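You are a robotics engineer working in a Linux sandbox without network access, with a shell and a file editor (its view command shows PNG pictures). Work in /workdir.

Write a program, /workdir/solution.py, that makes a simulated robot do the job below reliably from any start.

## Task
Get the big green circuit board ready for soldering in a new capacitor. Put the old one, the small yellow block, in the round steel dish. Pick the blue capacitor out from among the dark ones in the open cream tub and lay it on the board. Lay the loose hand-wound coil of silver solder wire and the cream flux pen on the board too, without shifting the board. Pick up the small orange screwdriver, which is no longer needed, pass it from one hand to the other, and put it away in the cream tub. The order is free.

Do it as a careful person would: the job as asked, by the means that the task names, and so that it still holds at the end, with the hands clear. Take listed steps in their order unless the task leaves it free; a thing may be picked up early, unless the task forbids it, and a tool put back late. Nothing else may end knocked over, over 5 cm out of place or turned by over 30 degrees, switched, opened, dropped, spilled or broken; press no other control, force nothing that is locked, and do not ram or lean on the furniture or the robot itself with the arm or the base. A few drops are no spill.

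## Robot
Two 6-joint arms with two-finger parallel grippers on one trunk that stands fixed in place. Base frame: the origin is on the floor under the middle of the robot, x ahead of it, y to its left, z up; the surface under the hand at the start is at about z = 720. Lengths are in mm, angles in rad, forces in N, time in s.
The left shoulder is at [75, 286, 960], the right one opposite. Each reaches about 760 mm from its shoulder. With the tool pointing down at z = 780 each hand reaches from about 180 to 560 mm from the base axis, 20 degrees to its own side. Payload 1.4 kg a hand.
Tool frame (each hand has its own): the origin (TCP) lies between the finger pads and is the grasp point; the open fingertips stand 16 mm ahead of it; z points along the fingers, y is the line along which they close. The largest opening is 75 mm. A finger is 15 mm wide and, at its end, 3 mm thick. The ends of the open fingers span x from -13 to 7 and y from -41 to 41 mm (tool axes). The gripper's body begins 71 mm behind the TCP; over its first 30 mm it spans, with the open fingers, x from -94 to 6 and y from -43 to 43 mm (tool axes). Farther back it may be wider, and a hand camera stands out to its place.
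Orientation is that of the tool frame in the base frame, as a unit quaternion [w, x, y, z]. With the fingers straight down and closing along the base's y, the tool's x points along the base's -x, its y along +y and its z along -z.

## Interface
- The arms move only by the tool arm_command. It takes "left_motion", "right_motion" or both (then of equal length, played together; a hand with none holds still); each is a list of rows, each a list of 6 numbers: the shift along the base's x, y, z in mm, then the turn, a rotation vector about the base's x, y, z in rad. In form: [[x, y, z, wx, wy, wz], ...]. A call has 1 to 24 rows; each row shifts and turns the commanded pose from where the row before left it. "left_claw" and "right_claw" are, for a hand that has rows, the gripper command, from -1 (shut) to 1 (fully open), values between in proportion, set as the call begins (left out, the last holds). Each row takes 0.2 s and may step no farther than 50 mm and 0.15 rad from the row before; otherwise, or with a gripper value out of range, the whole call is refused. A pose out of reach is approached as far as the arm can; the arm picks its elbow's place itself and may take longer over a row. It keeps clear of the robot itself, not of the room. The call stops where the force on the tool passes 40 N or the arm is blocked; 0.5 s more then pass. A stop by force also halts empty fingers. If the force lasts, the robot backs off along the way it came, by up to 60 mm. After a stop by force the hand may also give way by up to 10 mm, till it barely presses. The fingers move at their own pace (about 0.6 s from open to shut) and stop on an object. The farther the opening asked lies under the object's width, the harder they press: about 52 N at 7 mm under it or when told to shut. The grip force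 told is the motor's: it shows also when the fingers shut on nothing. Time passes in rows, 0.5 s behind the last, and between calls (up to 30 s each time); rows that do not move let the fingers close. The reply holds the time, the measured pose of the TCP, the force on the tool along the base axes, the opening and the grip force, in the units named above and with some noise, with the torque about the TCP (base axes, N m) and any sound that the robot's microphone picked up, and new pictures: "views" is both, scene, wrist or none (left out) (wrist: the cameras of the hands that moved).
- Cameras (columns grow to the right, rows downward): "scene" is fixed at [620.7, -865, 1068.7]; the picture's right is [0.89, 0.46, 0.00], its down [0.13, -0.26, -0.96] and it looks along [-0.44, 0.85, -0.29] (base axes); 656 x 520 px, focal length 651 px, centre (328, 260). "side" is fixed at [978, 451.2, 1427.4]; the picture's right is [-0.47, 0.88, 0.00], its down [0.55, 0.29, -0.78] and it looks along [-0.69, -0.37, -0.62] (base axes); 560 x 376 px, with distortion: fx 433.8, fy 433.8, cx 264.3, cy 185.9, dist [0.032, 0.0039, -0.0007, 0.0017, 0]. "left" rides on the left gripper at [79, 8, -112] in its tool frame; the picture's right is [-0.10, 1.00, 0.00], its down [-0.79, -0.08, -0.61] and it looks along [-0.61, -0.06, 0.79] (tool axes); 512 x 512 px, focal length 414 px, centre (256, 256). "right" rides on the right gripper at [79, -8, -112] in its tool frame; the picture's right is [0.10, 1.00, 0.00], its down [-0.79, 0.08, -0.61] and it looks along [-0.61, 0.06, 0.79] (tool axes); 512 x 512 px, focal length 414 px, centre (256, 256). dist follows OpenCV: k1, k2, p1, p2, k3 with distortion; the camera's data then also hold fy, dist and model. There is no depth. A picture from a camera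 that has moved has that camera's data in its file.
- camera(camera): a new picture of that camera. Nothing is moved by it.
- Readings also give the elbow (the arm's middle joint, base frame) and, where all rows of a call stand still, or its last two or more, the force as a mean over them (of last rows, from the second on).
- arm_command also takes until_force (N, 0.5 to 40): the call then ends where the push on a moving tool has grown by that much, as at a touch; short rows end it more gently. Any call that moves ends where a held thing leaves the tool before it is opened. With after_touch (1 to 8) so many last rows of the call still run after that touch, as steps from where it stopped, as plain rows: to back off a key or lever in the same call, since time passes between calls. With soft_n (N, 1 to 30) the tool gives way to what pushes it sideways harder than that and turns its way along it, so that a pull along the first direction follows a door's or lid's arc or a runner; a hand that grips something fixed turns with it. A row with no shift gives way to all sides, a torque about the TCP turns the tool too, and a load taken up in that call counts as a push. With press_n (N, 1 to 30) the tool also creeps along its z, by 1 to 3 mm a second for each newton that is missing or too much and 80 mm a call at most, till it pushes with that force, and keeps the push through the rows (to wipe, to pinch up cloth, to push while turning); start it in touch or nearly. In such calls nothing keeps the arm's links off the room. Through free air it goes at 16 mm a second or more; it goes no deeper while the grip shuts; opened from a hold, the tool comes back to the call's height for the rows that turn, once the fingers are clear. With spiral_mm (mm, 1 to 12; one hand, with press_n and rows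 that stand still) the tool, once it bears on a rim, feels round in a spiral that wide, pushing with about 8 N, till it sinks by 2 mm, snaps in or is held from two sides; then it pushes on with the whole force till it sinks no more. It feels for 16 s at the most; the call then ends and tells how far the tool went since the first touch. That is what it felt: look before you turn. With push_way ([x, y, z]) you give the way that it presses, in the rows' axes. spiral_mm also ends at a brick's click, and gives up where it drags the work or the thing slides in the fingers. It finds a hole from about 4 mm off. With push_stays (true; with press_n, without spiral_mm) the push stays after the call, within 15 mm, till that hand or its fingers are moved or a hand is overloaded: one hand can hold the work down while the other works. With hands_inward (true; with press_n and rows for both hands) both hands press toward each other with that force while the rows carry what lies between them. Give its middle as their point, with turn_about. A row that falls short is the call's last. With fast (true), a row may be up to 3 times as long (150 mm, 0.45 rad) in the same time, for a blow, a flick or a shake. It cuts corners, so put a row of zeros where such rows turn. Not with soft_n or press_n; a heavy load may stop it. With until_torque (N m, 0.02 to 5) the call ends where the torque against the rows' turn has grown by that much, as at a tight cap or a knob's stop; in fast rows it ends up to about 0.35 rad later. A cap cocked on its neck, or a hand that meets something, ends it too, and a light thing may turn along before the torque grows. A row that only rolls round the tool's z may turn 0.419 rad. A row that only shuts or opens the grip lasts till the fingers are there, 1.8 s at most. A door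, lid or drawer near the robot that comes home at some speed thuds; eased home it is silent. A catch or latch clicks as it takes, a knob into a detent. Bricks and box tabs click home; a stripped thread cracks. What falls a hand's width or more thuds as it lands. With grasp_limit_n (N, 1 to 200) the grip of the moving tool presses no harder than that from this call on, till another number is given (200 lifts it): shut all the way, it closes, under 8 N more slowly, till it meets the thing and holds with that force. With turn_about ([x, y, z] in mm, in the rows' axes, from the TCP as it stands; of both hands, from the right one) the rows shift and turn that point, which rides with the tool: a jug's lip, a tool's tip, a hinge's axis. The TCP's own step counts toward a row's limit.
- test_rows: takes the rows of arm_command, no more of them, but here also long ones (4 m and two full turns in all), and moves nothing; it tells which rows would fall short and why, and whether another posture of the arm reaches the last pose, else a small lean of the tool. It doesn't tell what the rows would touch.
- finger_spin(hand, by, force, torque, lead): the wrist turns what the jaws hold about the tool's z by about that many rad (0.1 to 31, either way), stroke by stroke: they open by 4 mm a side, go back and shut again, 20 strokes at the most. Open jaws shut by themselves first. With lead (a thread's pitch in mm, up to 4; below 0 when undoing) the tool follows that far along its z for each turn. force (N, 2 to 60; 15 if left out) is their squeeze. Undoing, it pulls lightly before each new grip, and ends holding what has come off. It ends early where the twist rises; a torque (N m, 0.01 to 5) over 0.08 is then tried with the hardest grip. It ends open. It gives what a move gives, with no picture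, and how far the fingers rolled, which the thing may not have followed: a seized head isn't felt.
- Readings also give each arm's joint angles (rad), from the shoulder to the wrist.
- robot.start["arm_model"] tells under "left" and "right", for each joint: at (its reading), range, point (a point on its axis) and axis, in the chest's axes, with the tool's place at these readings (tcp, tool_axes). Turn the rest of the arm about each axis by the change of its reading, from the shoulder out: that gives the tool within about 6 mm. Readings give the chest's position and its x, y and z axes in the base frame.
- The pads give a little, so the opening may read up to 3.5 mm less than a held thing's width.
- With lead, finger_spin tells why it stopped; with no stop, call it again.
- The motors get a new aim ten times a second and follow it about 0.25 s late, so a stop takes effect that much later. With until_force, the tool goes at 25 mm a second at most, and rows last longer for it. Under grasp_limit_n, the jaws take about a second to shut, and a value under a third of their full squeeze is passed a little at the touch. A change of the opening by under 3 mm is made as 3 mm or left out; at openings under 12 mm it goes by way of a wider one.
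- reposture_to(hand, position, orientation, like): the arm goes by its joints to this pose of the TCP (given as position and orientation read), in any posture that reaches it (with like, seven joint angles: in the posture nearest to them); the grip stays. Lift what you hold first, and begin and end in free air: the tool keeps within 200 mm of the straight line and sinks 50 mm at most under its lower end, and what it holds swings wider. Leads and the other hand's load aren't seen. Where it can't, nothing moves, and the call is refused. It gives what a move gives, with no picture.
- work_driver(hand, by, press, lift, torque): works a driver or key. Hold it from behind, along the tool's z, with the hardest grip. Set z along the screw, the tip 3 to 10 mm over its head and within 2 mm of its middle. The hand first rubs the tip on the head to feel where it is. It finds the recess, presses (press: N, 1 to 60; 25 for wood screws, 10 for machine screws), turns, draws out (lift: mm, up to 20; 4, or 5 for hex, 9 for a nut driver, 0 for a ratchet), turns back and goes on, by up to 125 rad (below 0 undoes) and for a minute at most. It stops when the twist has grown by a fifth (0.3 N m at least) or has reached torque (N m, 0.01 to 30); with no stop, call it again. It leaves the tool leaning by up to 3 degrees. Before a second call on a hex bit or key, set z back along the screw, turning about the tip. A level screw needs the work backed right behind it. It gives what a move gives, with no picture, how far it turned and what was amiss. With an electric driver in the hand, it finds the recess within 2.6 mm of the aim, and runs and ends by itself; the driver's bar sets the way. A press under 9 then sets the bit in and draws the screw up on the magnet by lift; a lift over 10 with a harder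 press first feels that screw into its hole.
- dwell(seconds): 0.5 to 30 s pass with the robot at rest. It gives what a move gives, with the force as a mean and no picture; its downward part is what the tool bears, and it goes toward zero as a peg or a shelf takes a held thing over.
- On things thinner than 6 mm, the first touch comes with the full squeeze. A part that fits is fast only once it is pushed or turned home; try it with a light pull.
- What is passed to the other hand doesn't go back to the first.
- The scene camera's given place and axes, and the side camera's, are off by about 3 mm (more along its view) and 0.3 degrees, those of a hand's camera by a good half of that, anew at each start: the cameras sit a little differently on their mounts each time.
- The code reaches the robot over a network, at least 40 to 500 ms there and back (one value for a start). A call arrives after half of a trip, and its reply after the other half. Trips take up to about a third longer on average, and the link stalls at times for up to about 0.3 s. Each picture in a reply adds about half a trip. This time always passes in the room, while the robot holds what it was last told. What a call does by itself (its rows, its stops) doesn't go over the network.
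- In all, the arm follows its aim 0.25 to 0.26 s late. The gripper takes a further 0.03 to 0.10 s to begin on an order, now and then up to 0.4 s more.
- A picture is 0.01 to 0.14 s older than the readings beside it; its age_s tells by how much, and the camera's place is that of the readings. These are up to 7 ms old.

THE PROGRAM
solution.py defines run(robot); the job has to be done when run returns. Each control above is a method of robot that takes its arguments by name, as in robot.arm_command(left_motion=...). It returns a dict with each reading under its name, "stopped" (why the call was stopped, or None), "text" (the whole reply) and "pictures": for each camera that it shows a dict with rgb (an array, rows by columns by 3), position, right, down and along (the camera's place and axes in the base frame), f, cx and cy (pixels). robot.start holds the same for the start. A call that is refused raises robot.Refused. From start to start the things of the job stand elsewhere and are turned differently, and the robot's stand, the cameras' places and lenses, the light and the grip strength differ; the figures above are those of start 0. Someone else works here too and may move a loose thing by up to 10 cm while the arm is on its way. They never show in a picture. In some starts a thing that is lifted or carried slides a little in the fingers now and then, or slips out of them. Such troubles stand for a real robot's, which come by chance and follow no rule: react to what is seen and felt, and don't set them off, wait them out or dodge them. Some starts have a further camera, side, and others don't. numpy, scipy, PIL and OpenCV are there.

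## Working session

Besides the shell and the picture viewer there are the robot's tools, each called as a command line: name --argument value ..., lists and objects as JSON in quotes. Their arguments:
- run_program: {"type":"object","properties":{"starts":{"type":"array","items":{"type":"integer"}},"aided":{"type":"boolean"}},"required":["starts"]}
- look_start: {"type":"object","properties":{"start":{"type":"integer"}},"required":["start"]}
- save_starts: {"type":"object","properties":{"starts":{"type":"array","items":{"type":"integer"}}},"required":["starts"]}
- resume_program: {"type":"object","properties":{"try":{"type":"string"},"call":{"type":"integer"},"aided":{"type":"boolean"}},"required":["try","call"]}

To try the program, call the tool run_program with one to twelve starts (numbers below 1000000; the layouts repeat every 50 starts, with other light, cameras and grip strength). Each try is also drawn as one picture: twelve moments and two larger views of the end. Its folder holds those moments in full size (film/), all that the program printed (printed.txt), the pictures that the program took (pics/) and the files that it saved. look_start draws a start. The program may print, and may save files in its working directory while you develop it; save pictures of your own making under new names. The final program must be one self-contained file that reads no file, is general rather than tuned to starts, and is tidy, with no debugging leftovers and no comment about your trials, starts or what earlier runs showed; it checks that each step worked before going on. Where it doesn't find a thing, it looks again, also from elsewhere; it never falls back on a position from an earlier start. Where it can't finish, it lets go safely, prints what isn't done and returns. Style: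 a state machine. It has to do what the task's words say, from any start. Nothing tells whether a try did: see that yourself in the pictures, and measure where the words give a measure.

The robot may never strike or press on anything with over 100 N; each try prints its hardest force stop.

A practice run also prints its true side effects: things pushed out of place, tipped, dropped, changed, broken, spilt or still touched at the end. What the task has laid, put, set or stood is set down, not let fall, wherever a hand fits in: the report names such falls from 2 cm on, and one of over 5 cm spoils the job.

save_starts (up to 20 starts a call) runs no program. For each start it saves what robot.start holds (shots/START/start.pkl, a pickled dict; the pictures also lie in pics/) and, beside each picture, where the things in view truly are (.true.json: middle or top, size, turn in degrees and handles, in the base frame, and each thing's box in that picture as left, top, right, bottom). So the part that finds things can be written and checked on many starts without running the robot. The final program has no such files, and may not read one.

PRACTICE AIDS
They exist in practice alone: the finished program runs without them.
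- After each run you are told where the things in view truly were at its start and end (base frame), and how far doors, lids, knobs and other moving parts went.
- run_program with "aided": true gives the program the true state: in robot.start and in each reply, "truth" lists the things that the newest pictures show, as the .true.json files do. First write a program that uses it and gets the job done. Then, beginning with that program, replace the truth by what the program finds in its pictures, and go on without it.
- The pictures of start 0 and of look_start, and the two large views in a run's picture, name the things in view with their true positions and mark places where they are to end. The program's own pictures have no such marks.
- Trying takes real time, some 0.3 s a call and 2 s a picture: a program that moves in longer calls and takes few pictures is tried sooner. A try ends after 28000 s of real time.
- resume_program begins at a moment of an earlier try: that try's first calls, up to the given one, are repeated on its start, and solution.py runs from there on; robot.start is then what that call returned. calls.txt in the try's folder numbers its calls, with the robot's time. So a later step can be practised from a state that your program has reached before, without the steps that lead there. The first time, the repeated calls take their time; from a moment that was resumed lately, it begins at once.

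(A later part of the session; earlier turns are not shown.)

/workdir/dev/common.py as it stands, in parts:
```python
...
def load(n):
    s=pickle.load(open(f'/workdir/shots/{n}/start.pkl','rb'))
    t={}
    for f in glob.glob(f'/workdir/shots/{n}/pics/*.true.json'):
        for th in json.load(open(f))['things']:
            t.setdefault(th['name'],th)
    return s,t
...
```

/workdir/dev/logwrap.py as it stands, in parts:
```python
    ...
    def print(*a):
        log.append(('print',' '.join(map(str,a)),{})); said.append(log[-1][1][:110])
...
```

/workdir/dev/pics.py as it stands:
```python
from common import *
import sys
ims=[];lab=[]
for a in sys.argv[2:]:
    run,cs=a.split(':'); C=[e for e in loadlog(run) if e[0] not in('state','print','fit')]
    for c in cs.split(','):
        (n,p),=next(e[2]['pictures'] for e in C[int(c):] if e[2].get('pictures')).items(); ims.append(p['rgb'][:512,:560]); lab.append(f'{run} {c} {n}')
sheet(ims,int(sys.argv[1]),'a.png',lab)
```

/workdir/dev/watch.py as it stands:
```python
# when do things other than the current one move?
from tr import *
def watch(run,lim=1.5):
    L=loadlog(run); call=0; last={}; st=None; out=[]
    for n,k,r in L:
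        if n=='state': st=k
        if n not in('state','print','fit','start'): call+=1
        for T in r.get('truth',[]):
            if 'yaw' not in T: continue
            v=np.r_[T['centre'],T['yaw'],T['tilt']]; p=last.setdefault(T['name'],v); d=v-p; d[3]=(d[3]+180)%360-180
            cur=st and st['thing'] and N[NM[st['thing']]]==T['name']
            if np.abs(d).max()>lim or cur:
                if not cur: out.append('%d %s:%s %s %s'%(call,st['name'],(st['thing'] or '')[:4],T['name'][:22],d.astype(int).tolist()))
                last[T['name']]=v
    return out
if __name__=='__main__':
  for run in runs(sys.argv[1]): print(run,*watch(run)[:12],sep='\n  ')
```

View /workdir/dev/a.png

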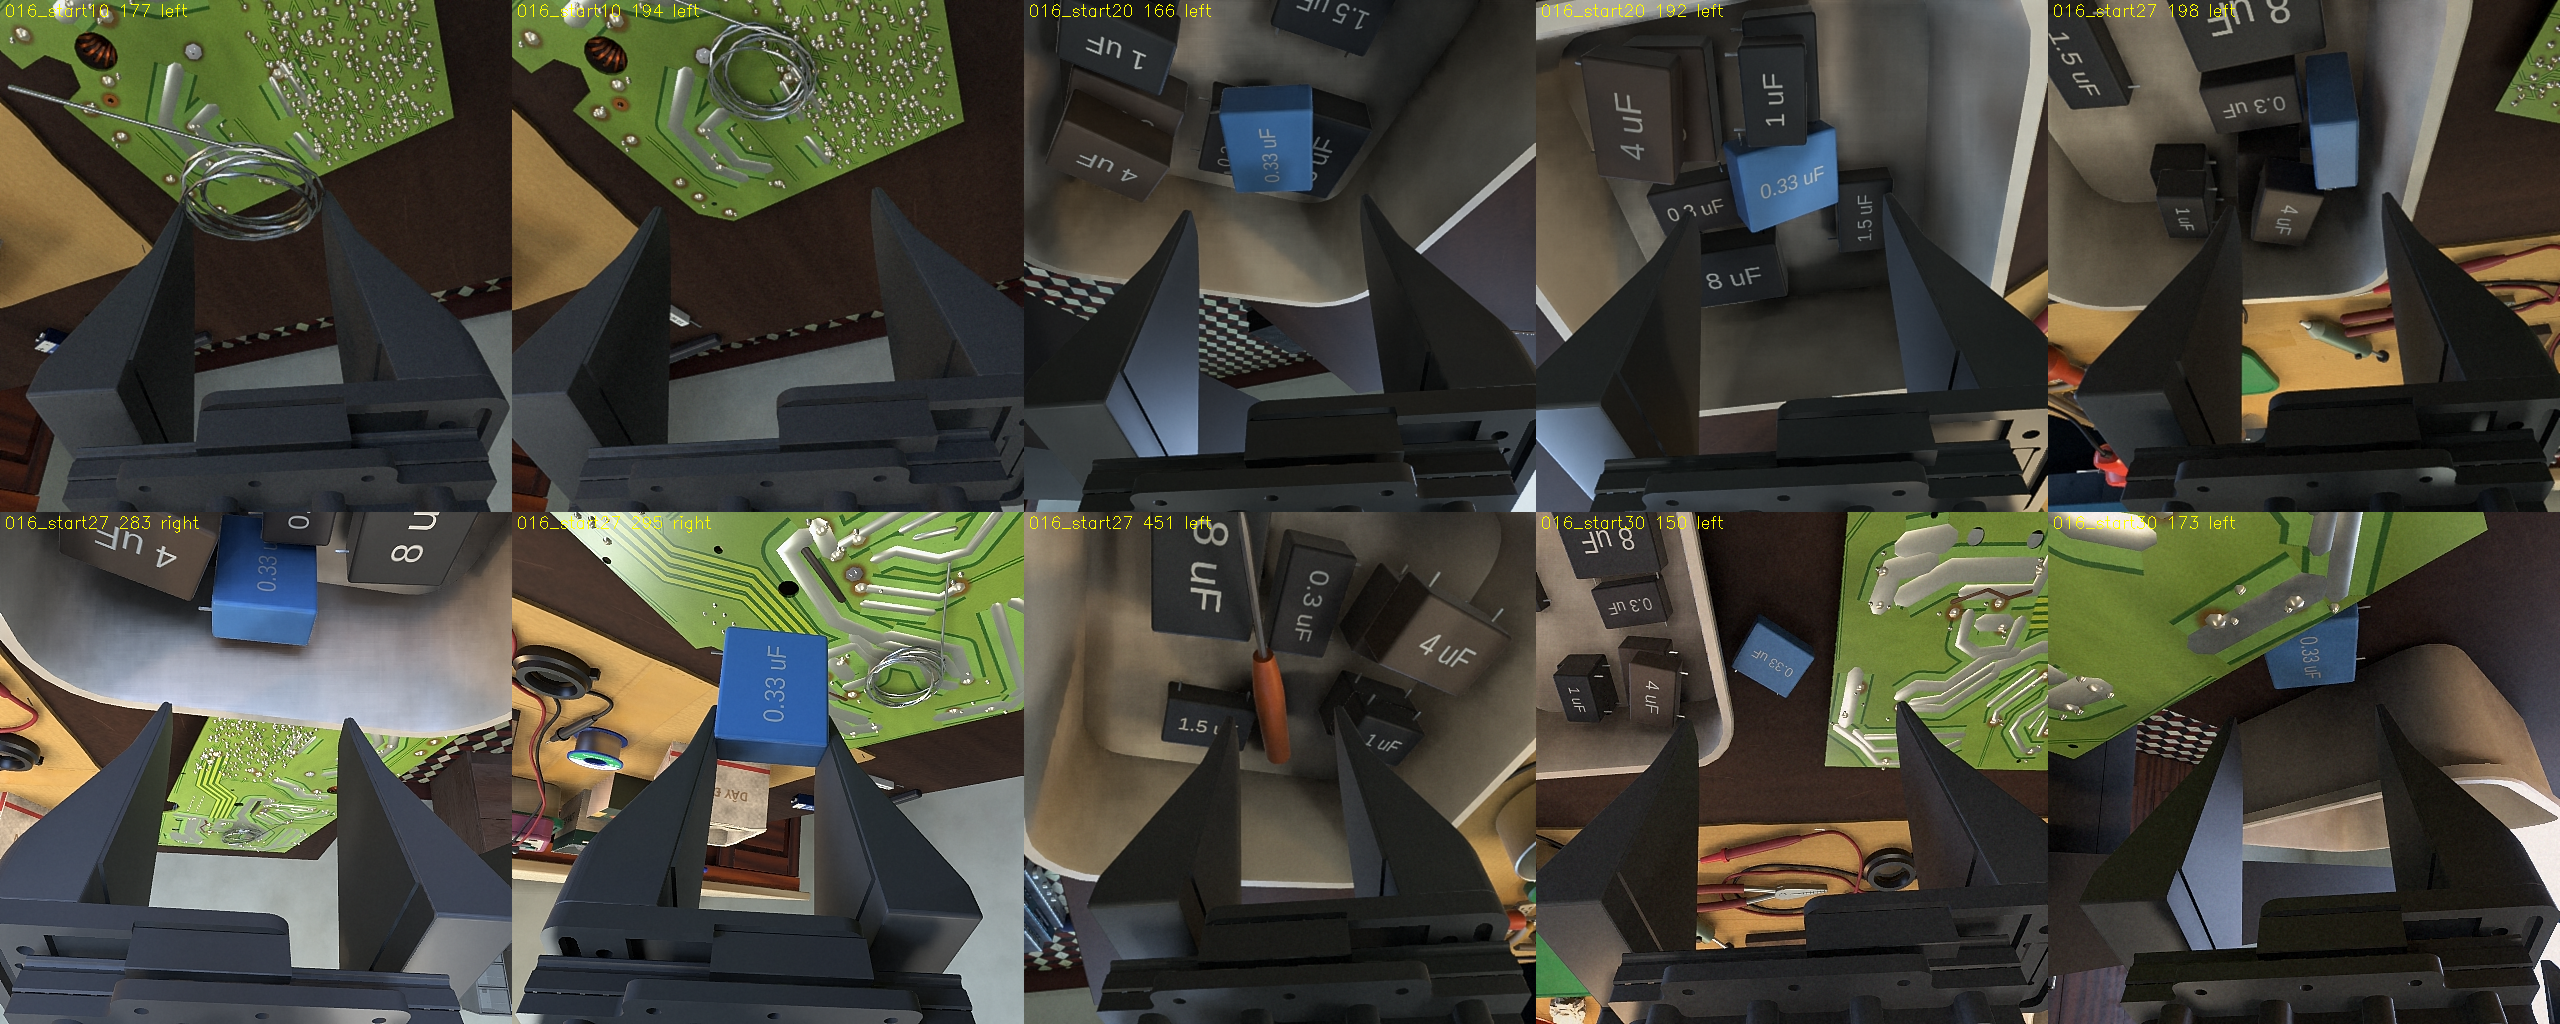

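```bash
cd /workdir/dev && python tr.py 016_start10 131 138 | cut -c1-140 | grep -v "^==" ; python tr.py 016_start20 169 173 | cut -c1-160; python watch.py 016_start10; python tr.py 016_start10 292 312 | grep -v -E "fit|cam" | cut -c1-100; grep -c . ../runs/016_start10/calls.txt; for r in ../runs/01[0-6]*; do python - $r <<'E'
import sys,pickle
try: L=pickle.load(open(sys.argv[1]+'/log.pkl','rb'))
except Exception: sys.exit()
st=None
for n,k,r in L:
    if n=='state': st=k
    if 'left the tool' in r.get('text',''): print(sys.argv[1][8:],st['name'],st['thing'],r['time_s'],r['left_position'][2],r['right_position'][2],[l for l in r['text'].splitlines() if 'sound' in l or 'heard' in l])
E
done
```

```text
131 l 10 (14 2 45) uf -> (563.9 223.3 758.8) F (1 -1 -4) w71.0  T(404 430 744)
132 l 7 (-4 -1 -27) uf -> (565.3 223.2 748.9) F (-2 1 2) w71.0  T(404 430 744)
133 l 5 (-1 0 -18) uf -> (568.3 222.0 737.3) F (-6 1 4) w71.0  T(404 430 744)
134 l 2 (0 0 0)  -> (570.0 220.4 737.3) F (-4 1 4) w50.2  T(404 430 744)
135 l 4 (8 -3 32)  -> (568.4 220.3 746.6) F (1 0 -3) w50.2  T(404 430 744)
136 l 3 (1 0 19)  -> (566.7 220.9 763.6) F (0 -0 -4) w50.2  T(404 430 744)
137 l 5 (1 -0 33)  -> (568.6 219.9 796.5) F (1 -0 -3) w41.8  T(404 430 744)
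138 l 5 (-0 1 38)  -> (568.1 219.6 796.4) F (-0 -0 0) w0.0 stopped in row 1 (left hand): the held thing left the tool; the comman T(404 430 
!! coil of solder: it has slipped from the fingers
169 l 4 (1 -2 -10) uf -> (278.9 -59.5 768.1) F (-1 3 1) w60.3  T(288 -63 751)
170 l 2 (0 0 0)  -> (279.8 -60.8 767.9) F (-0 0 1) w35.1  T(289 -64 751)
== lift blue capacitor None
171 l 3 (4 -2 25)  -> (279.8 -59.0 781.5) F (1 -0 -3) w35.1  T(288 -62 765)
172 l 3 (-1 -1 22)  -> (280.9 -60.4 802.1) F (0 -1 -2) w35.1  T(289 -64 785)
173 l 4 (-1 0 33)  -> (280.1 -61.1 837.0) F (1 0 -3) w0.0 stopped in row 4 (left hand): the held thing left the tool; the comman T(288 -28 741)
!! blue capacitor: it has slipped from the fingers
== recover blue capacitor None
== choose blue capacitor None
== find blue capacitor None
016_start10
  133 grasp:coil red test probe [-1, -1, 0, -1, 10]
  134 grasp:coil ring magnifier [0, -5, 0, -2, 0]
  134 grasp:coil red test probe [5, -14, 0, -1, -8]
  135 lift:coil ring magnifier [-2, 1, 8, 0, 1]
  135 lift:coil red test probe [0, -1, 0, 0, 3]
  136 lift:coil ring magnifier [-2, 0, 17, 0, 0]
  136 lift:coil black test probe [0, 2, 0, 2, 20]
  136 lift:coil long-nose pliers [1, 0, 0, -2, 0]
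  136 lift:coil red test probe [0, 0, 2, 0, 2]
  137 lift:coil ring magnifier [13, 10, -21, 2, 7]
  137 lift:coil black test probe [0, -3, 0, 0, -19]
  137 lift:coil long-nose pliers [2, 2, 0, -8, 0]
== set_down flux pen (396 255 769)
294 l 7 (-2 2 -29) uf -> (396.7 254.3 812.8) F (-1 -0 2) w10.3  T(404 253 802)
295 l 5 (-1 -0 -18) uf -> (395.3 254.6 794.7) F (1 0 2) w10.3  T(402 254 784)
296 l 5 (1 0 -15) uf -> (397.4 255.9 788.1) F (-3 -1 9) w10.3  T(404 255 778)
!! flux pen: the hand met something above its place
== recover flux pen (396 255 769)
297 l 4 (4 -3 38)  -> (395.9 255.9 808.0) F (-0 0 -4) w10.3  T(402 255 796)
== lift flux pen None
298 l 3 (-1 1 12)  -> (393.9 256.6 820.1) F (1 -1 -1) w10.3  T(400 256 809)
299 l 3 (0 -0 14)  -> (396.0 256.4 834.2) F (0 1 -5) w10.3  T(402 255 823)
== carry flux pen None
300 l 18 (-63 11 43)  -> (335.8 264.8 883.2) F (-3 -1 -0) w10.3  T(336 263 873)
301 l 18 (51 -15 -46)  -> (387.9 250.9 839.5) F (0 -0 1) w10.3  T(394 245 829)
== set_down flux pen (385 249 770)
305 l 7 (-2 -1 -28) uf -> (385.9 250.7 811.5) F (0 -1 1) w10.3  T(392 244 801)
306 l 5 (-1 -1 -16) uf -> (384.3 249.0 794.8) F (-1 0 2) w10.3  T(391 244 784)
307 l 4 (1 1 -15) uf -> (386.3 248.2 783.0) F (-1 1 5) w10.3  T(393 242 773)
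308 l 4 (-1 1 -12) uf -> (386.8 246.8 777.6) F (-2 0 5) w10.3  T(393 241 768)
309 l 2 (0 0 0)  -> (387.4 246.4 778.4) F (1 0 -0) w19.3  T(391 247 760)
== check flux pen (385 249 770)
310 l 4 (7 -2 29)  -> (387.2 247.3 788.6) F (1 0 -3) w19.3  T(391 247 760)
311 l 3 (-0 -1 20)  -> (389.2 247.1 809.6) F (5 2 -3) w19.3  T(391 247 760)
312 l 4 (-0 -0 26)  -> (386.5 246.4 834.1) F (1 0 -4) w19.3  T(391 247 760)
379
013_start13 grasp coil of solder 188.9 743.0 941.6 []
013_start24 lift coil of solder 128.3 816.4 943.2 []
014_start65 lift screwdriver 260.7 941.8 801.4 []
016_start10 lift coil of solder 252.4 801.9 943.6 []
016_start20 lift blue capacitor 337.5 836.8 936.2 []
```

```bash
cd /workdir/dev && python tr.py 016_start10 194 200 | cut -c1-100;  python tr.py 016_start10 110 126 | grep -E "fit|==" ; python tr.py 016_start20 186 200 | cut -c1-100; python pics.py 4 016_start10:117,119,121,199 016_start20:182,184,186,219
```

```text
194 l 2 (0 0 0)  -> (361.1 418.9 761.2) F (1 0 1) w57.1  T(368 410 745)
== check coil of solder (361 419 762)
195 l 3 (6 1 22)  -> (361.2 418.6 775.1) F (0 1 -2) w57.1  T(368 410 745)
196 l 3 (-0 0 22)  -> (362.0 418.2 798.9) F (-4 -2 -1) w57.1  T(368 410 745)
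197 l 5 (-1 0 37)  -> (361.6 418.8 834.5) F (0 -0 -2) w57.1  T(368 410 745)
198 l 2 (0 0 0)  -> (361.4 418.6 834.5) F (-0 -1 0) w75.0  T(368 410 745)
199 cam left T(368 410 745) -51 t5
   fit coil of solder 1 (358.4 414.7 744.3) 22 0.88 0.88
   fit coil of solder 1 (357.5 408.8 751.6) -11 0.88 0.88
== choose coil of solder None
== aim blue capacitor None
200 l 20 (-42 -380 -2)  -> (321.5 47.6 837.9) F (-1 2 -1) w75.0  T(332 43 752)
== recover coil of solder (361 423 758)
== choose coil of solder None
== find coil of solder None
   fit circuit board 4 (372.2 329.5 740.8) 7 0.69 1.52
   fit coil of solder 3 (395.6 434.3 744.7) -10 0.80 2.40
   fit coil of solder 3 (567.6 211.8 722.6) -1 1.00 0.62
   fit coil of solder 3 (373.8 256.3 754.8) -14 0.57 0.56
   fit coil of solder 3 (368.5 353.7 744.2) 14 0.40 0.85
   fit coil of solder 3 (392.4 246.9 756.6) 4 0.31 0.21
   fit coil of solder 18 (560.4 221.0 729.8) 0 0.70 4.56
   fit coil of solder 3 (566.7 212.6 723.5) -2 1.00 0.62
== aim coil of solder None
   fit coil of solder 1 (563.2 222.4 729.5) -39 1.00 1.00
   fit coil of solder 1 (563.5 222.5 729.2) -0 1.00 1.00
== sound coil of solder (556 222 741)
186 cam right T(288 -28 741) 41 t26
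   fit blue capacitor 3 (144.0 -108.0 730.5) 0 0.00 0.00
   fit blue capacitor 3 (144.0 -108.0 730.5) 90 0.00 0.00
   fit blue capacitor 3 (278.3 -29.2 740.9) 41 0.77 1.77
   fit blue capacitor 3 (281.2 -23.4 734.3) 134 0.56 1.35
   fit blue capacitor 3 (278.1 -29.5 741.8) 41 0.76 1.65
   fit blue capacitor 3 (281.1 -24.3 735.7) 136 0.50 1.27
   fit blue capacitor 18 (275.9 -30.4 741.8) 40 0.00 0.04
   fit blue capacitor 3 (278.2 -29.3 741.3) 41 0.75 1.69
== aim blue capacitor None
187 r 20 (9 -415 49)  -> (285.4 -499.4 937.9) F (-3 4 -2) w74.9  T(288 -28 741)
188 l 13 (119 -273 -57)  -> (398.5 231.9 883.7) F (-5 2 -1) w0.0  T(288 -28 741)
189 l 13 (-125 -260 -46)  -> (277.9 -25.6 838.8) F (-4 6 0) w0.0  T(288 -28 741)
190 l 2 (0 0 0)  -> (278.4 -25.2 839.0) F (-0 1 0) w67.6  T(288 -28 741)
191 l 10 (-2 1 -46) uf -> (277.7 -27.8 796.9) F (-1 3 2) w67.6  T(288 -28 741)
192 cam left T(288 -28 741) 41 t26
   fit blue capacitor 1 (278.7 -31.8 742.3) 44 0.71 0.54
   fit blue capacitor 1 (278.9 -32.1 742.2) 44 0.70 0.54
   fit blue capacitor 1 (273.7 -33.3 741.3) 137 0.61 0.38
== grasp blue capacitor (277 -30 752)
193 l 5 (1 -2 -18) uf -> (277.0 -28.2 777.7) F (2 -4 -0) w67.6  T(288 -28 741)
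194 l 4 (-1 -1 -15) uf -> (276.3 -30.8 762.5) F (3 -4 -1) w67.6  T(288 -28 741)
195 l 4 (1 1 -11) uf -> (277.2 -30.1 760.4) F (-1 2 5) w67.6  T(288 -28 741)
!! blue capacitor: the fingers met something above it
== recover blue capacitor (277 -30 752)
196 l 2 (0 0 0)  -> (277.2 -30.1 760.4) F (-1 3 5) w67.6  T(288 -28 741)
197 l 6 (2 -4 54)  -> (277.1 -27.3 793.3) F (0 -0 -2) w67.6  T(288 -28 741)
== choose blue capacitor None
== find blue capacitor None
198 cam left T(288 -28 741) 41 t26
199 cam right T(288 -28 741) 41 t26
200 cam scene T(288 -28 741) 41 t26
```

View /workdir/dev/a.png

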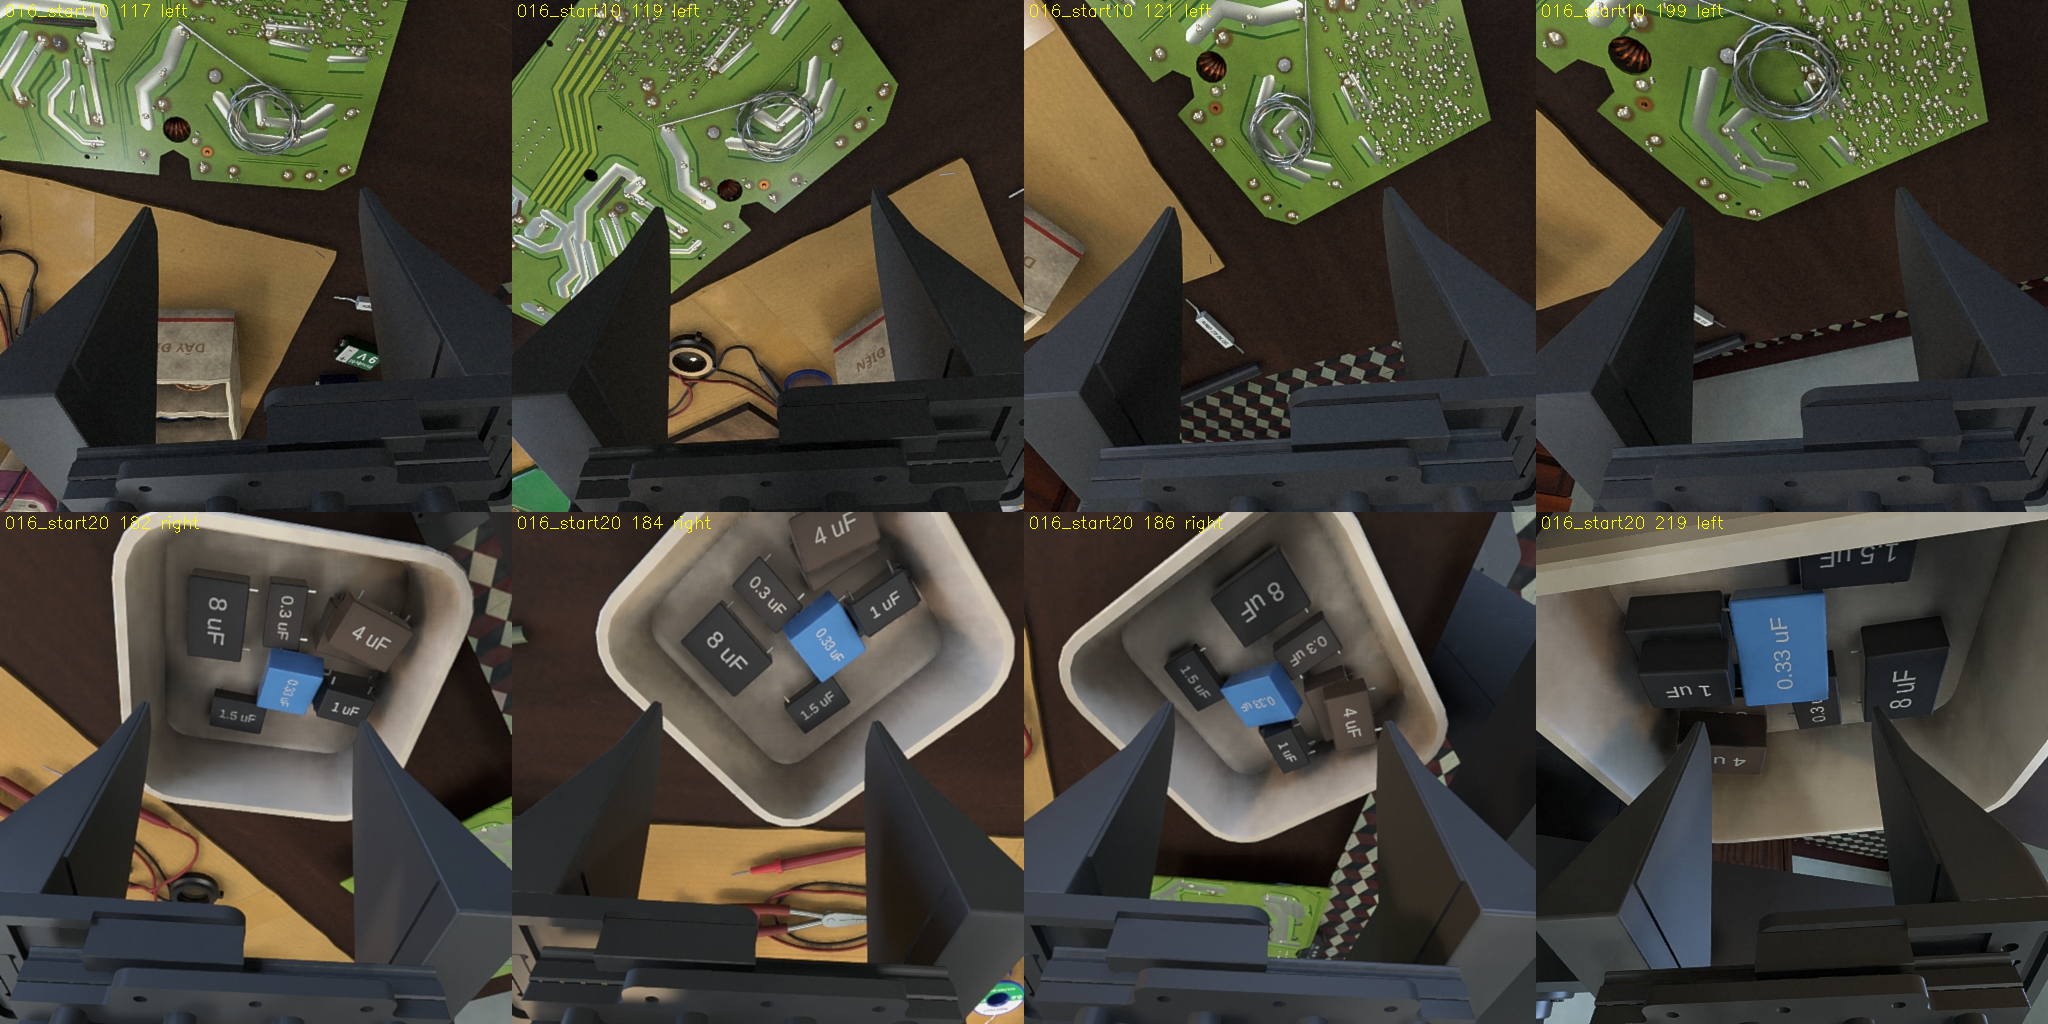

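```bash
cd /workdir; wc -l src/*.py; cat src/10_core.py src/20_calib.py
```

```text
  362 src/10_core.py
  141 src/20_calib.py
  234 src/25_see.py
  123 src/30_body.py
  234 src/35_bench.py
  289 src/40_plan.py
  374 src/50_job.py
 1757 total
"""Get the circuit board ready for soldering.

The robot first looks over the bench with both hand cameras and works out from
these pictures how far its arms truly lie from their readings.  A state machine
then takes each thing through find, aim, grasp, pass over, carry, set down and
check, and goes back to finding it whenever a step has not worked.

Lengths are in mm and angles in rad, in the base frame unless said otherwise.
"""
import copy
import enum
import itertools
from dataclasses import dataclass
from typing import NamedTuple

import cv2
import numpy as np
from scipy import ndimage, sparse
from scipy.optimize import least_squares
from scipy.sparse.csgraph import connected_components
from scipy.spatial.transform import Rotation

DEG = np.pi / 180
HANDS = ("left", "right")
UP = np.array([0.0, 0.0, 1.0])
TABLE_Z = 720.0
CLEAR_Z = 828.0         # well above everything on the bench
TRAVEL_Z = 836.0        # at which the hands begin and end their longer ways
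TRUNK_FRONT = 172.0     # the x that the hands stay ahead of


# --------------------------------------------------------------------------
# Geometry
# --------------------------------------------------------------------------

def turn(vector):
    """Rotation matrices of rotation vectors."""
    vector = np.asarray(vector, float)
    return Rotation.from_rotvec(vector.reshape(-1, 3)).as_matrix().reshape(vector.shape + (3,))


def turn_vector(matrix):
    return Rotation.from_matrix(matrix).as_rotvec()


def unit(vector):
    return vector / np.linalg.norm(vector, axis=-1, keepdims=True)


def apply(matrix, vector):
    return np.einsum("...ij,...j->...i", matrix, vector)


class Pose(NamedTuple):
    """A frame: its origin, and its axes as columns."""
    p: np.ndarray
    R: np.ndarray

    def __matmul__(self, other):
        return Pose(self.p + self.R @ other.p, self.R @ other.R)

    def inverse(self):
        return Pose(-self.R.T @ self.p, self.R.T)

    def place(self, points):
        return np.asarray(points, float) @ self.R.T + self.p

    def local(self, points):
        return (np.asarray(points, float) - self.p) @ self.R

    def shifted(self, shift):
        return Pose(self.p + shift, self.R)

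    def rolled(self, angle):
        """This frame turned about its own x axis."""
        return Pose(self.p, self.R @ turn([angle, 0, 0]))

    def at_height(self, z):
        return self.shifted((z - self.p[2]) * UP)

    @property
    def yaw(self):
        return np.arctan2(self.R[1, 0], self.R[0, 0])


def flat_pose(x, y, z, yaw=0.0):
    return Pose(np.array([x, y, z], float), turn(yaw * UP))


def hand_axes(heading, pitch=0.0, lean=0.0):
    """Tool axes with the fingers down and the camera facing `heading`; `pitch`
    swings the fingertips forward, and `lean` swings them to the left."""
    return (turn(heading * UP) @ turn([lean, 0, 0]) @ turn([0, -pitch, 0])
            @ np.diag([-1.0, 1.0, -1.0]))


# --------------------------------------------------------------------------
# The arm and its hand
# --------------------------------------------------------------------------

FULL_OPENING = 75.0
FINGERTIP = 16.0
FINGER_FRONT = 7.0
# Sections through a finger in the tool frame: z, x of its back, thickness.
FINGER_SECTIONS = np.array([(-72, -94, 23), (-56, -94, 23), (-47, -67, 20), (-35, -49, 16),
                            (-20, -35, 12), (0, -19, 7), (FINGERTIP, -7, 3)])


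def box_corners(xs, ys, zs):
    return np.array(list(itertools.product(xs, ys, zs)), float)


def hand_pieces(opening):
    """The hand as convex pieces, each given by its corners in the tool frame."""
    pieces = [box_corners((-94, 7), (-46, 46), (-95, -62))]
    for side in (-1, 1):
        sections = [box_corners((back, FINGER_FRONT),
                                (side * opening / 2, side * (opening / 2 + thick)), (z,))
                    for z, back, thick in FINGER_SECTIONS]
        pieces += [np.vstack(pair) for pair in zip(sections, sections[1:])]
    return pieces


def hand_points(opening):
    """Points on the outside of the fingers and the camera, in the tool frame."""
    points = [box_corners((75, 105), (-20, 20), (-137, -107))]
    for z in np.arange(FINGERTIP, -73, -8):
        back, thick = (np.interp(z, FINGER_SECTIONS[:, 0], FINGER_SECTIONS[:, k]) for k in (1, 2))
        half = opening / 2 + thick
        across = np.linspace(back, FINGER_FRONT, 2 + int(-back / 12))
        points.append(box_corners(across, (-half, half), (z,)))
    return np.vstack(points)


class Arm:
    """An arm's kinematics, with the errors by which it truly lies off its readings."""

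    MOVING = [0, 1, 3, 4, 5, 6]
    JOINTS, SAG, BASE, MOUNT, AIM = (slice(0, 6), slice(6, 9), slice(9, 12),
                                     slice(12, 15), slice(15, 18))
    ERROR_SPREAD = np.array([0.7 * DEG] * 3 + [3 * DEG] * 3 + [0.4 * DEG] * 3
                            + [10.0] * 3 + [1.5] * 3 + [0.2 * DEG] * 3)
    STRAIGHTEST_ELBOW = 32 * DEG
    FRICTION = np.array([0.2, 0.14, 0.32, 0.28, 0.3, 0.32]) * DEG
    LOADED_FRICTION = np.array([0, 0.42, 0, 0, 0, 0]) * DEG

    def __init__(self, name, start):
        model = start["arm_model"][name]
        chest = Pose(np.array(start["chest position"]), np.array(start["chest axes"]).T)
        self.name = name
        self.home = np.array(model["at"])[self.MOVING]
        self.limits = np.array(model["range"])[self.MOVING].T + [[0.06], [-0.06]]
        self.limits[0, 2] = self.STRAIGHTEST_ELBOW
        self.pivots = chest.place(np.array(model["point"])[self.MOVING])
        self.axes = unit(np.array(model["axis"])[self.MOVING] @ chest.R.T)
        self.tool = chest @ Pose(np.array(model["tcp"]),
                                 turn(turn_vector(np.array(model["tool_axes"]).T)))
        self.errors = np.zeros(len(self.ERROR_SPREAD))

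    def chain(self, q):
        """TCP, tool axes, joint pivots and joint axes at (many) joint angles."""
        R = np.broadcast_to(np.eye(3), q.shape[:-1] + (3, 3))
        shift = np.zeros(q.shape[:-1] + (3,))
        pivots, axes = [], []
        for k in range(6):
            pivots.append(R @ self.pivots[k] + shift)
            axes.append(R @ self.axes[k])
            R = R @ turn(self.axes[k] * (q[..., k, None] - self.home[k]))
            shift = pivots[k] - R @ self.pivots[k]
        return R @ self.tool.p + shift, R @ self.tool.R, np.stack(pivots, -2), np.stack(axes, -2)

    def loads(self, q):
        """How hard the hand's weight pulls on shoulder, elbow and wrist."""
        tcp, R, pivots, axes = self.chain(q)
        levers = tcp + R @ [-44, 0, -120] - pivots[1:4]
        return np.sum(np.cross(levers, -UP) * axes[1:4], axis=1) / [300, 300, 100]

    def true_joints(self, q):
        return q + self.errors[self.JOINTS] + np.r_[0, self.errors[self.SAG] * self.loads(q), 0, 0]

    def correction(self, q, play=0.0):
        """The motion that takes the hand from where it is read to where it is."""
        true = Pose(*self.chain(self.true_joints(q) + play)[:2]).shifted(self.errors[self.BASE])
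        return true @ Pose(*self.chain(q)[:2]).inverse()

    def trail(self, q, step):
        """The shift and turn by which the joints' friction holds the tool back on a step."""
        tcp, _, pivots, axes = self.chain(q)
        slopes = np.hstack([np.cross(axes, tcp - pivots), axes]).T
        senses = np.tanh(np.linalg.pinv(slopes) @ step / (0.3 * DEG))
        return slopes @ (senses * (self.FRICTION + self.LOADED_FRICTION * self.loads(q)[0]))

    def solve(self, poses):
        """Joint readings for true tool poses, and which of the poses are in reach."""
        goal = np.array([pose.p for pose in poses]) - self.errors[self.BASE]
        goal_R = np.array([pose.R for pose in poses])
        q = np.tile([0, 0.4, 1.6, 0.8, np.pi / 2, 0], (len(poses), 1))
        offsets = self.true_joints(q[0]) - q[0]
        out = goal - self.pivots[0]
        q[:, 0] = np.arctan2(out[:, 1], out[:, 0]) * self.axes[0, 2]
        for _ in range(16):
            tcp, R, pivots, axes = self.chain(q + offsets)
            miss = np.hstack([(goal - tcp) / 200, turn_vector(goal_R @ R.swapaxes(1, 2))])
            slopes = np.concatenate([np.cross(axes, tcp[:, None] - pivots) / 200, axes], axis=2)
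            step = np.linalg.solve(slopes @ slopes.swapaxes(1, 2) + 1e-3 * np.eye(6),
                                   slopes @ miss[..., None])[..., 0]
            step /= np.maximum(1, np.abs(step).max(axis=1, keepdims=True) / 0.5)
            q = np.clip(q + step, *self.limits)
        return q, np.abs(miss).max(axis=1) < 2e-3

    def bearing(self, point):
        """The direction from the shoulder to a point."""
        return np.arctan2(point[1] - self.pivots[0, 1], point[0] - self.pivots[0, 0])

    def reading(self, reply):
        """Joint angles and tool pose as a reply gives them."""
        w, x, y, z = reply[f"{self.name}_orientation"]
        pose = Pose(np.array(reply[f"{self.name}_position"], float),
                    Rotation.from_quat([x, y, z, w]).as_matrix())
        return np.array(reply[f"{self.name}_joint angles"])[self.MOVING], pose


# --------------------------------------------------------------------------
# Pictures
# --------------------------------------------------------------------------

def ramp(value, none, full):
    return np.clip((value - none) / (full - none), 0, 1)


def band(value, low, high, soft):
    return ramp(value, low - soft, low + soft) * ramp(value, high + soft, high - soft)


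# Colours by hue (degrees), saturation and brightness.
COLOURS = {
    "yellow": lambda h, s, v: band(h, 42, 66, 2) * ramp(s, 0.33, 0.43) * ramp(v, 0.22, 0.34),
    "blue": lambda h, s, v: band(h, 195, 222, 4) * ramp(s, 0.28, 0.42) * ramp(v, 0.16, 0.28),
    "orange": lambda h, s, v: band(h, 12, 27, 2) * ramp(s, 0.42, 0.54) * ramp(s * s * v, 0.08, 0.15),
    "green": lambda h, s, v: band(h, 60, 108, 5) * ramp(s, 0.15, 0.3) * ramp(v, 0.18, 0.3),
    "cream": lambda h, s, v: band(h, 33, 66, 3) * band(s, 0.07, 0.48, 0.03) * ramp(v, 0.4, 0.55),
    "tan": lambda h, s, v: band(h, 35, 56, 3) * band(s, 0.23, 0.5, 0.03) * ramp(v, 0.25, 0.4),
    "grey": lambda h, s, v: band(h, 45, 260, 8) * ramp(s, 0.38, 0.28) * band(v, 0.22, 0.68, 0.05),
    "pale": lambda h, s, v: np.maximum(ramp(s, 0.49, 0.37) * ramp(v, 0.3, 0.42)
                                       * (1 - band(h, 66, 160, 6) * ramp(s, 0.2, 0.3)),
                                       ramp(s, 0.23, 0.15) * ramp(v, 0.14, 0.22)),
}


class Patch(NamedTuple):
    """A level grid of points; its rows run along x and its columns along y."""
    x0: float
    x1: float
    y0: float
    y1: float
    z: float
    step: float

    def points(self):
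        x, y = np.meshgrid(np.arange(self.x0, self.x1, self.step),
                           np.arange(self.y0, self.y1, self.step), indexing="ij")
        return np.stack([x, y, np.full(x.shape, float(self.z))], axis=-1)

    def point(self, row, column):
        return np.stack(np.broadcast_arrays(self.x0 + row * self.step,
                                            self.y0 + column * self.step, float(self.z)), axis=-1)


class View:
    """A picture with its camera.  `free` marks what the camera's own hand leaves in sight."""

    def __init__(self, picture, arm=None, reply=None):
        self.rgb = np.ascontiguousarray(picture["rgb"], np.uint8)
        axes = np.array([picture["right"], picture["down"], picture["along"]], float).T
        self.given = Pose(np.array(picture["position"], float), turn(turn_vector(axes)))
        self.focal = np.array([picture["f"], picture.get("fy") or picture["f"]], float)
        self.centre = np.array([picture["cx"], picture["cy"]]) - 0.5
        self.distortion = None if picture.get("dist") is None else np.array(picture["dist"], float)
        self.arm = arm
        self.play = np.zeros(6)
        self.free = np.ones(self.rgb.shape[:2], np.uint8)
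        self.colours = {}
        if arm:
            self.joints, self.read_tool = arm.reading(reply)
        self.update()
        if arm:
            self.hide(self.tool, reply[f"{arm.name}_gripper_width"])

    def update(self):
        """Work out the camera's true pose from the errors known so far."""
        if self.arm is None:
            self.pose = Pose(self.given.p + self.play[:3], turn(self.play[3:]) @ self.given.R)
            return
        errors = self.arm.errors
        mount = self.read_tool.inverse() @ self.given
        self.tool = self.arm.correction(self.joints, self.play) @ self.read_tool
        self.pose = self.tool @ Pose(mount.p + errors[Arm.MOUNT], turn(errors[Arm.AIM]) @ mount.R)

    def cover(self, corners, margin):
        """The pixels that a convex body covers, and so many more around them."""
        covered = np.zeros_like(self.free)
        local = self.pose.local(corners)
        if local[:, 2].max() > 20:
            pixels = self.project(self.pose.place(np.maximum(local, [-np.inf, -np.inf, 20])))
            cv2.fillConvexPoly(covered, cv2.convexHull(np.round(pixels).astype(np.int32)), 1)
        return cv2.dilate(covered, np.ones((2 * margin + 1,) * 2, np.uint8))

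    def hide(self, tool, opening):
        """Mark the pixels that a hand at this pose covers."""
        for piece in hand_pieces(opening):
            self.free &= ~self.cover(tool.place(piece), 5)

    def project(self, points):
        local = self.pose.local(points)
        flat = np.clip(local[..., :2] / np.maximum(local[..., 2:], 1e-3), -3, 3)
        if self.distortion is not None:
            k1, k2, p1, p2, k3 = self.distortion
            x, y = np.moveaxis(np.clip(flat, -1.2, 1.2), -1, 0)
            r2 = x * x + y * y
            gain = 1 + r2 * (k1 + r2 * (k2 + r2 * k3))
            flat = np.stack([x * gain + 2 * p1 * x * y + p2 * (r2 + 2 * x * x),
                             y * gain + p1 * (r2 + 2 * y * y) + 2 * p2 * x * y], axis=-1)
        return flat * self.focal + self.centre

    def slants(self, pixels):
        """Pixels as tangents of their angles from the camera's axis."""
        flat = (np.asarray(pixels, float) - self.centre) / self.focal
        if self.distortion is None:
            return flat
        return cv2.undistortPoints(flat.reshape(-1, 1, 2), np.eye(3),
                                   self.distortion).reshape(flat.shape)

    def rays(self, pixels):
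        flat = self.slants(pixels)
        return np.concatenate([flat, np.ones_like(flat[..., :1])], axis=-1) @ self.pose.R.T

    def on_level(self, pixels, z):
        """Where the rays through these pixels come down to the height z."""
        rays = self.rays(pixels)
        return self.pose.p + rays * (z - self.pose.p[2]) / np.minimum(rays[..., 2:], -1e-3)

    def sample(self, image, points):
        """The values of an image of this view at a two-dimensional array of points."""
        pixels = self.project(points).astype(np.float32)
        return cv2.remap(image, pixels, None, cv2.INTER_LINEAR)

    def colour(self, name):
        """How much each pixel has that colour, from 0 to 1."""
        if name not in self.colours:
            smooth = cv2.GaussianBlur(self.rgb.astype(np.float32) / 255, (0, 0), 0.7)
            hsv = cv2.split(cv2.cvtColor(smooth, cv2.COLOR_RGB2HSV))
            self.colours[name] = COLOURS[name](*hsv).astype(np.float32)
        return self.colours[name]

    def shows(self, points):
        """Which points lie inside the picture and not behind a hand."""
        column, row = np.moveaxis(np.round(self.project(points)).astype(int), -1, 0)
        rows, columns = self.free.shape
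        inside = (row >= 0) & (row < rows) & (column >= 0) & (column < columns)
        return inside & (self.free[row.clip(0, rows - 1), column.clip(0, columns - 1)] > 0)


# --------------------------------------------------------------------------
# Calibration: the arms' errors, from spots that several pictures share
# --------------------------------------------------------------------------

class Spots(NamedTuple):
    places: np.ndarray
    slants: np.ndarray
    looks: np.ndarray
    angles: np.ndarray


def find_spots(view):
    """Distinctive spots on the bench, described as they would look from above."""
    patch = Patch(150, 900, -620, 620, TABLE_Z + 10, 0.9)
    grid = patch.points()
    grey = (255 * (cv2.cvtColor(view.rgb, cv2.COLOR_RGB2GRAY) / 255) ** 0.7).astype(np.uint8)
    above, free = cv2.split(view.sample(np.dstack([grey, view.free]), grid))
    free = cv2.erode(free, np.ones((9, 9), np.uint8))
    left, top, width, height = cv2.boundingRect(free)
    if min(width, height) < 30:
        return None
    window = np.s_[top:top + height, left:left + width]
    sift = cv2.SIFT_create(1500, contrastThreshold=0.02)
    keys, looks = sift.detectAndCompute(above[window], free[window])
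    if len(keys) < 10:
        return None
    columns, rows = np.array([key.pt for key in keys]).T
    places = patch.point(rows + top, columns + left)
    return Spots(places, view.slants(view.project(places)),
                 np.sqrt(looks / looks.sum(axis=1, keepdims=True)),
                 np.array([key.angle for key in keys]))


def match_spots(a, b):
    """Index pairs of the spots that are the same in two pictures."""
    unlike = 2 - 2 * a.looks @ b.looks.T
    apart = np.hypot(*(np.subtract.outer(a.places[:, k], b.places[:, k]) for k in (0, 1)))
    turned = np.abs((np.subtract.outer(a.angles, b.angles) + 180) % 360 - 180)
    unlike[(apart > 130) | (turned > 35)] = 4
    best = unlike.argmin(axis=1)
    first, second = np.partition(unlike, 1, axis=1)[:, :2].T
    mutual = unlike.argmin(axis=0)[best] == np.arange(len(best))
    own = np.flatnonzero(mutual & (first < 0.6 * second) & (first < 0.3))
    if len(own) >= 10:
        _, agree = cv2.findHomography(a.places[own, :2], b.places[best[own], :2], cv2.RANSAC, 8)
        if agree is not None and agree.sum() >= 8:
            return np.column_stack([own, best[own]])[agree[:, 0] > 0]
    return np.zeros((0, 2), int)


def track_spots(views):
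    """Sightings of shared spots: in which view, of which spot, at what slant, roughly where."""
    found = [(k, spots) for k, spots in enumerate(map(find_spots, views)) if spots]
    starts = np.cumsum([0] + [len(spots.places) for _, spots in found])
    pairs = np.vstack([match_spots(found[a][1], found[b][1]) + starts[[a, b]]
                       for a, b in itertools.combinations(range(len(found)), 2)])
    links = sparse.coo_matrix((np.ones(len(pairs)), pairs.T), shape=(starts[-1],) * 2)
    count, spot = connected_components(links, directed=False)
    view = np.repeat([k for k, _ in found], np.diff(starts))
    tally = np.zeros((count, len(views)), int)
    np.add.at(tally, (spot, view), 1)
    keep = ((tally.sum(axis=1) >= 2) & (tally.max(axis=1) == 1))[spot]
    return (view[keep], np.unique(spot[keep], return_inverse=True)[1],
            np.vstack([spots.slants for _, spots in found])[keep],
            np.vstack([spots.places for _, spots in found])[keep])


def camera_slopes(view):
    """How the camera shifts and turns with the view's own play and with its arm's errors."""
    if view.arm is None:
        return np.eye(6), None
    arm = view.arm
    _, R, pivots, axes = arm.chain(arm.true_joints(view.joints))
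    joints = np.hstack([np.cross(axes, view.pose.p - arm.errors[Arm.BASE] - pivots), axes]).T
    return joints, np.hstack([joints, joints[:, 1:4] * arm.loads(view.joints), np.eye(6, 3),
                              np.kron(np.eye(2), R)])


def calibrate(arms, views):
    """Adjust the arms' errors till all pictures agree (a bundle adjustment).
    Returns for each arm how many sightings bear the result out."""
    view_of, spot_of, slants, rough = track_spots(views)
    if len(spot_of) == 0:
        return [0] * len(arms)
    spots = np.column_stack([np.bincount(spot_of, c) / np.bincount(spot_of) for c in rough.T])
    unknowns = [arm.errors for arm in arms] + [view.play for view in views]
    first = np.cumsum([0] + [len(part) for part in unknowns])
    spread = np.concatenate([Arm.ERROR_SPREAD] * len(arms)
                            + [[0.12 * DEG] * 6 if view.arm else [3.0] * 3 + [0.2 * DEG] * 3
                               for view in views])
    focal = np.array([view.focal[0] for view in views])[view_of]
    spot_stiffness = np.array([1e-6, 1e-6, 1e-5])
    on_bench = np.ones(len(spots), bool)

    def blocks(data, columns, width):
        return sparse.bsr_matrix((data, columns, np.arange(len(data) + 1)),
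                                 shape=(data.shape[1] * len(data), data.shape[2] * width)).tocsr()

    for tolerance in np.maximum(0.8, 60 * 0.7 ** np.arange(24)):
        to_cameras = np.zeros((len(views), 6, first[-1]))
        for k, view in enumerate(views):
            own, shared = camera_slopes(view)
            to_cameras[k, :, first[len(arms) + k]:first[len(arms) + k + 1]] = own
            if view.arm:
                index = arms.index(view.arm)
                to_cameras[k, :, first[index]:first[index + 1]] = shared
        to_cameras = to_cameras.reshape(-1, first[-1])

        axes = np.array([view.pose.R.T for view in views])[view_of]
        lines = spots[spot_of] - np.array([view.pose.p for view in views])[view_of]
        local = apply(axes, lines)
        depth = np.maximum(local[:, 2], 50)
        seen = local[:, :2] / depth[:, None]
        miss = (seen - slants) * focal[:, None]
        off = np.linalg.norm(miss, axis=1)
        on_bench &= np.abs(spots[:, 2] - TABLE_Z) < 200
        weight = on_bench[spot_of] / np.hypot(1, off / tolerance) / max(0.7, tolerance / 4)
        by_spot = ((axes[:, :2] - seen[..., None] * axes[:, 2:])
                   * (weight * focal / depth)[:, None, None])
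        by_camera = np.concatenate([-by_spot, np.cross(by_spot, lines[:, None])], axis=2)

        C, S = blocks(by_camera, view_of, len(views)), blocks(by_spot, spot_of, len(spots))
        miss = (miss * weight[:, None]).ravel()
        firmness = np.tile(np.diag(spot_stiffness), (len(spots), 1, 1))
        np.add.at(firmness, spot_of, by_spot.swapaxes(1, 2) @ by_spot)
        give = blocks(np.linalg.inv(firmness), np.arange(len(spots)), len(spots))
        spot_pull = S.T @ miss + ((spots - rough[0]) * UP * spot_stiffness).ravel()
        coupling = C.T @ S
        normal = (C.T @ C - coupling @ give @ coupling.T).toarray()
        pull = C.T @ miss - coupling @ (give @ spot_pull)
        step = -np.linalg.solve(to_cameras.T @ normal @ to_cameras + np.diag(spread ** -2),
                                to_cameras.T @ pull + np.concatenate(unknowns) / spread ** 2)
        spots -= (give @ (spot_pull + coupling.T @ (to_cameras @ step))).reshape(-1, 3)
        for part, change in zip(unknowns, np.split(step, first[1:-1])):
            part += change
        for view in views:
            view.update()
    agreeing = np.bincount(view_of[(off < 1.5) & on_bench[spot_of]], minlength=len(views))
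    return [sum(count for count, view in zip(agreeing, views) if view.arm is arm) for arm in arms]
```

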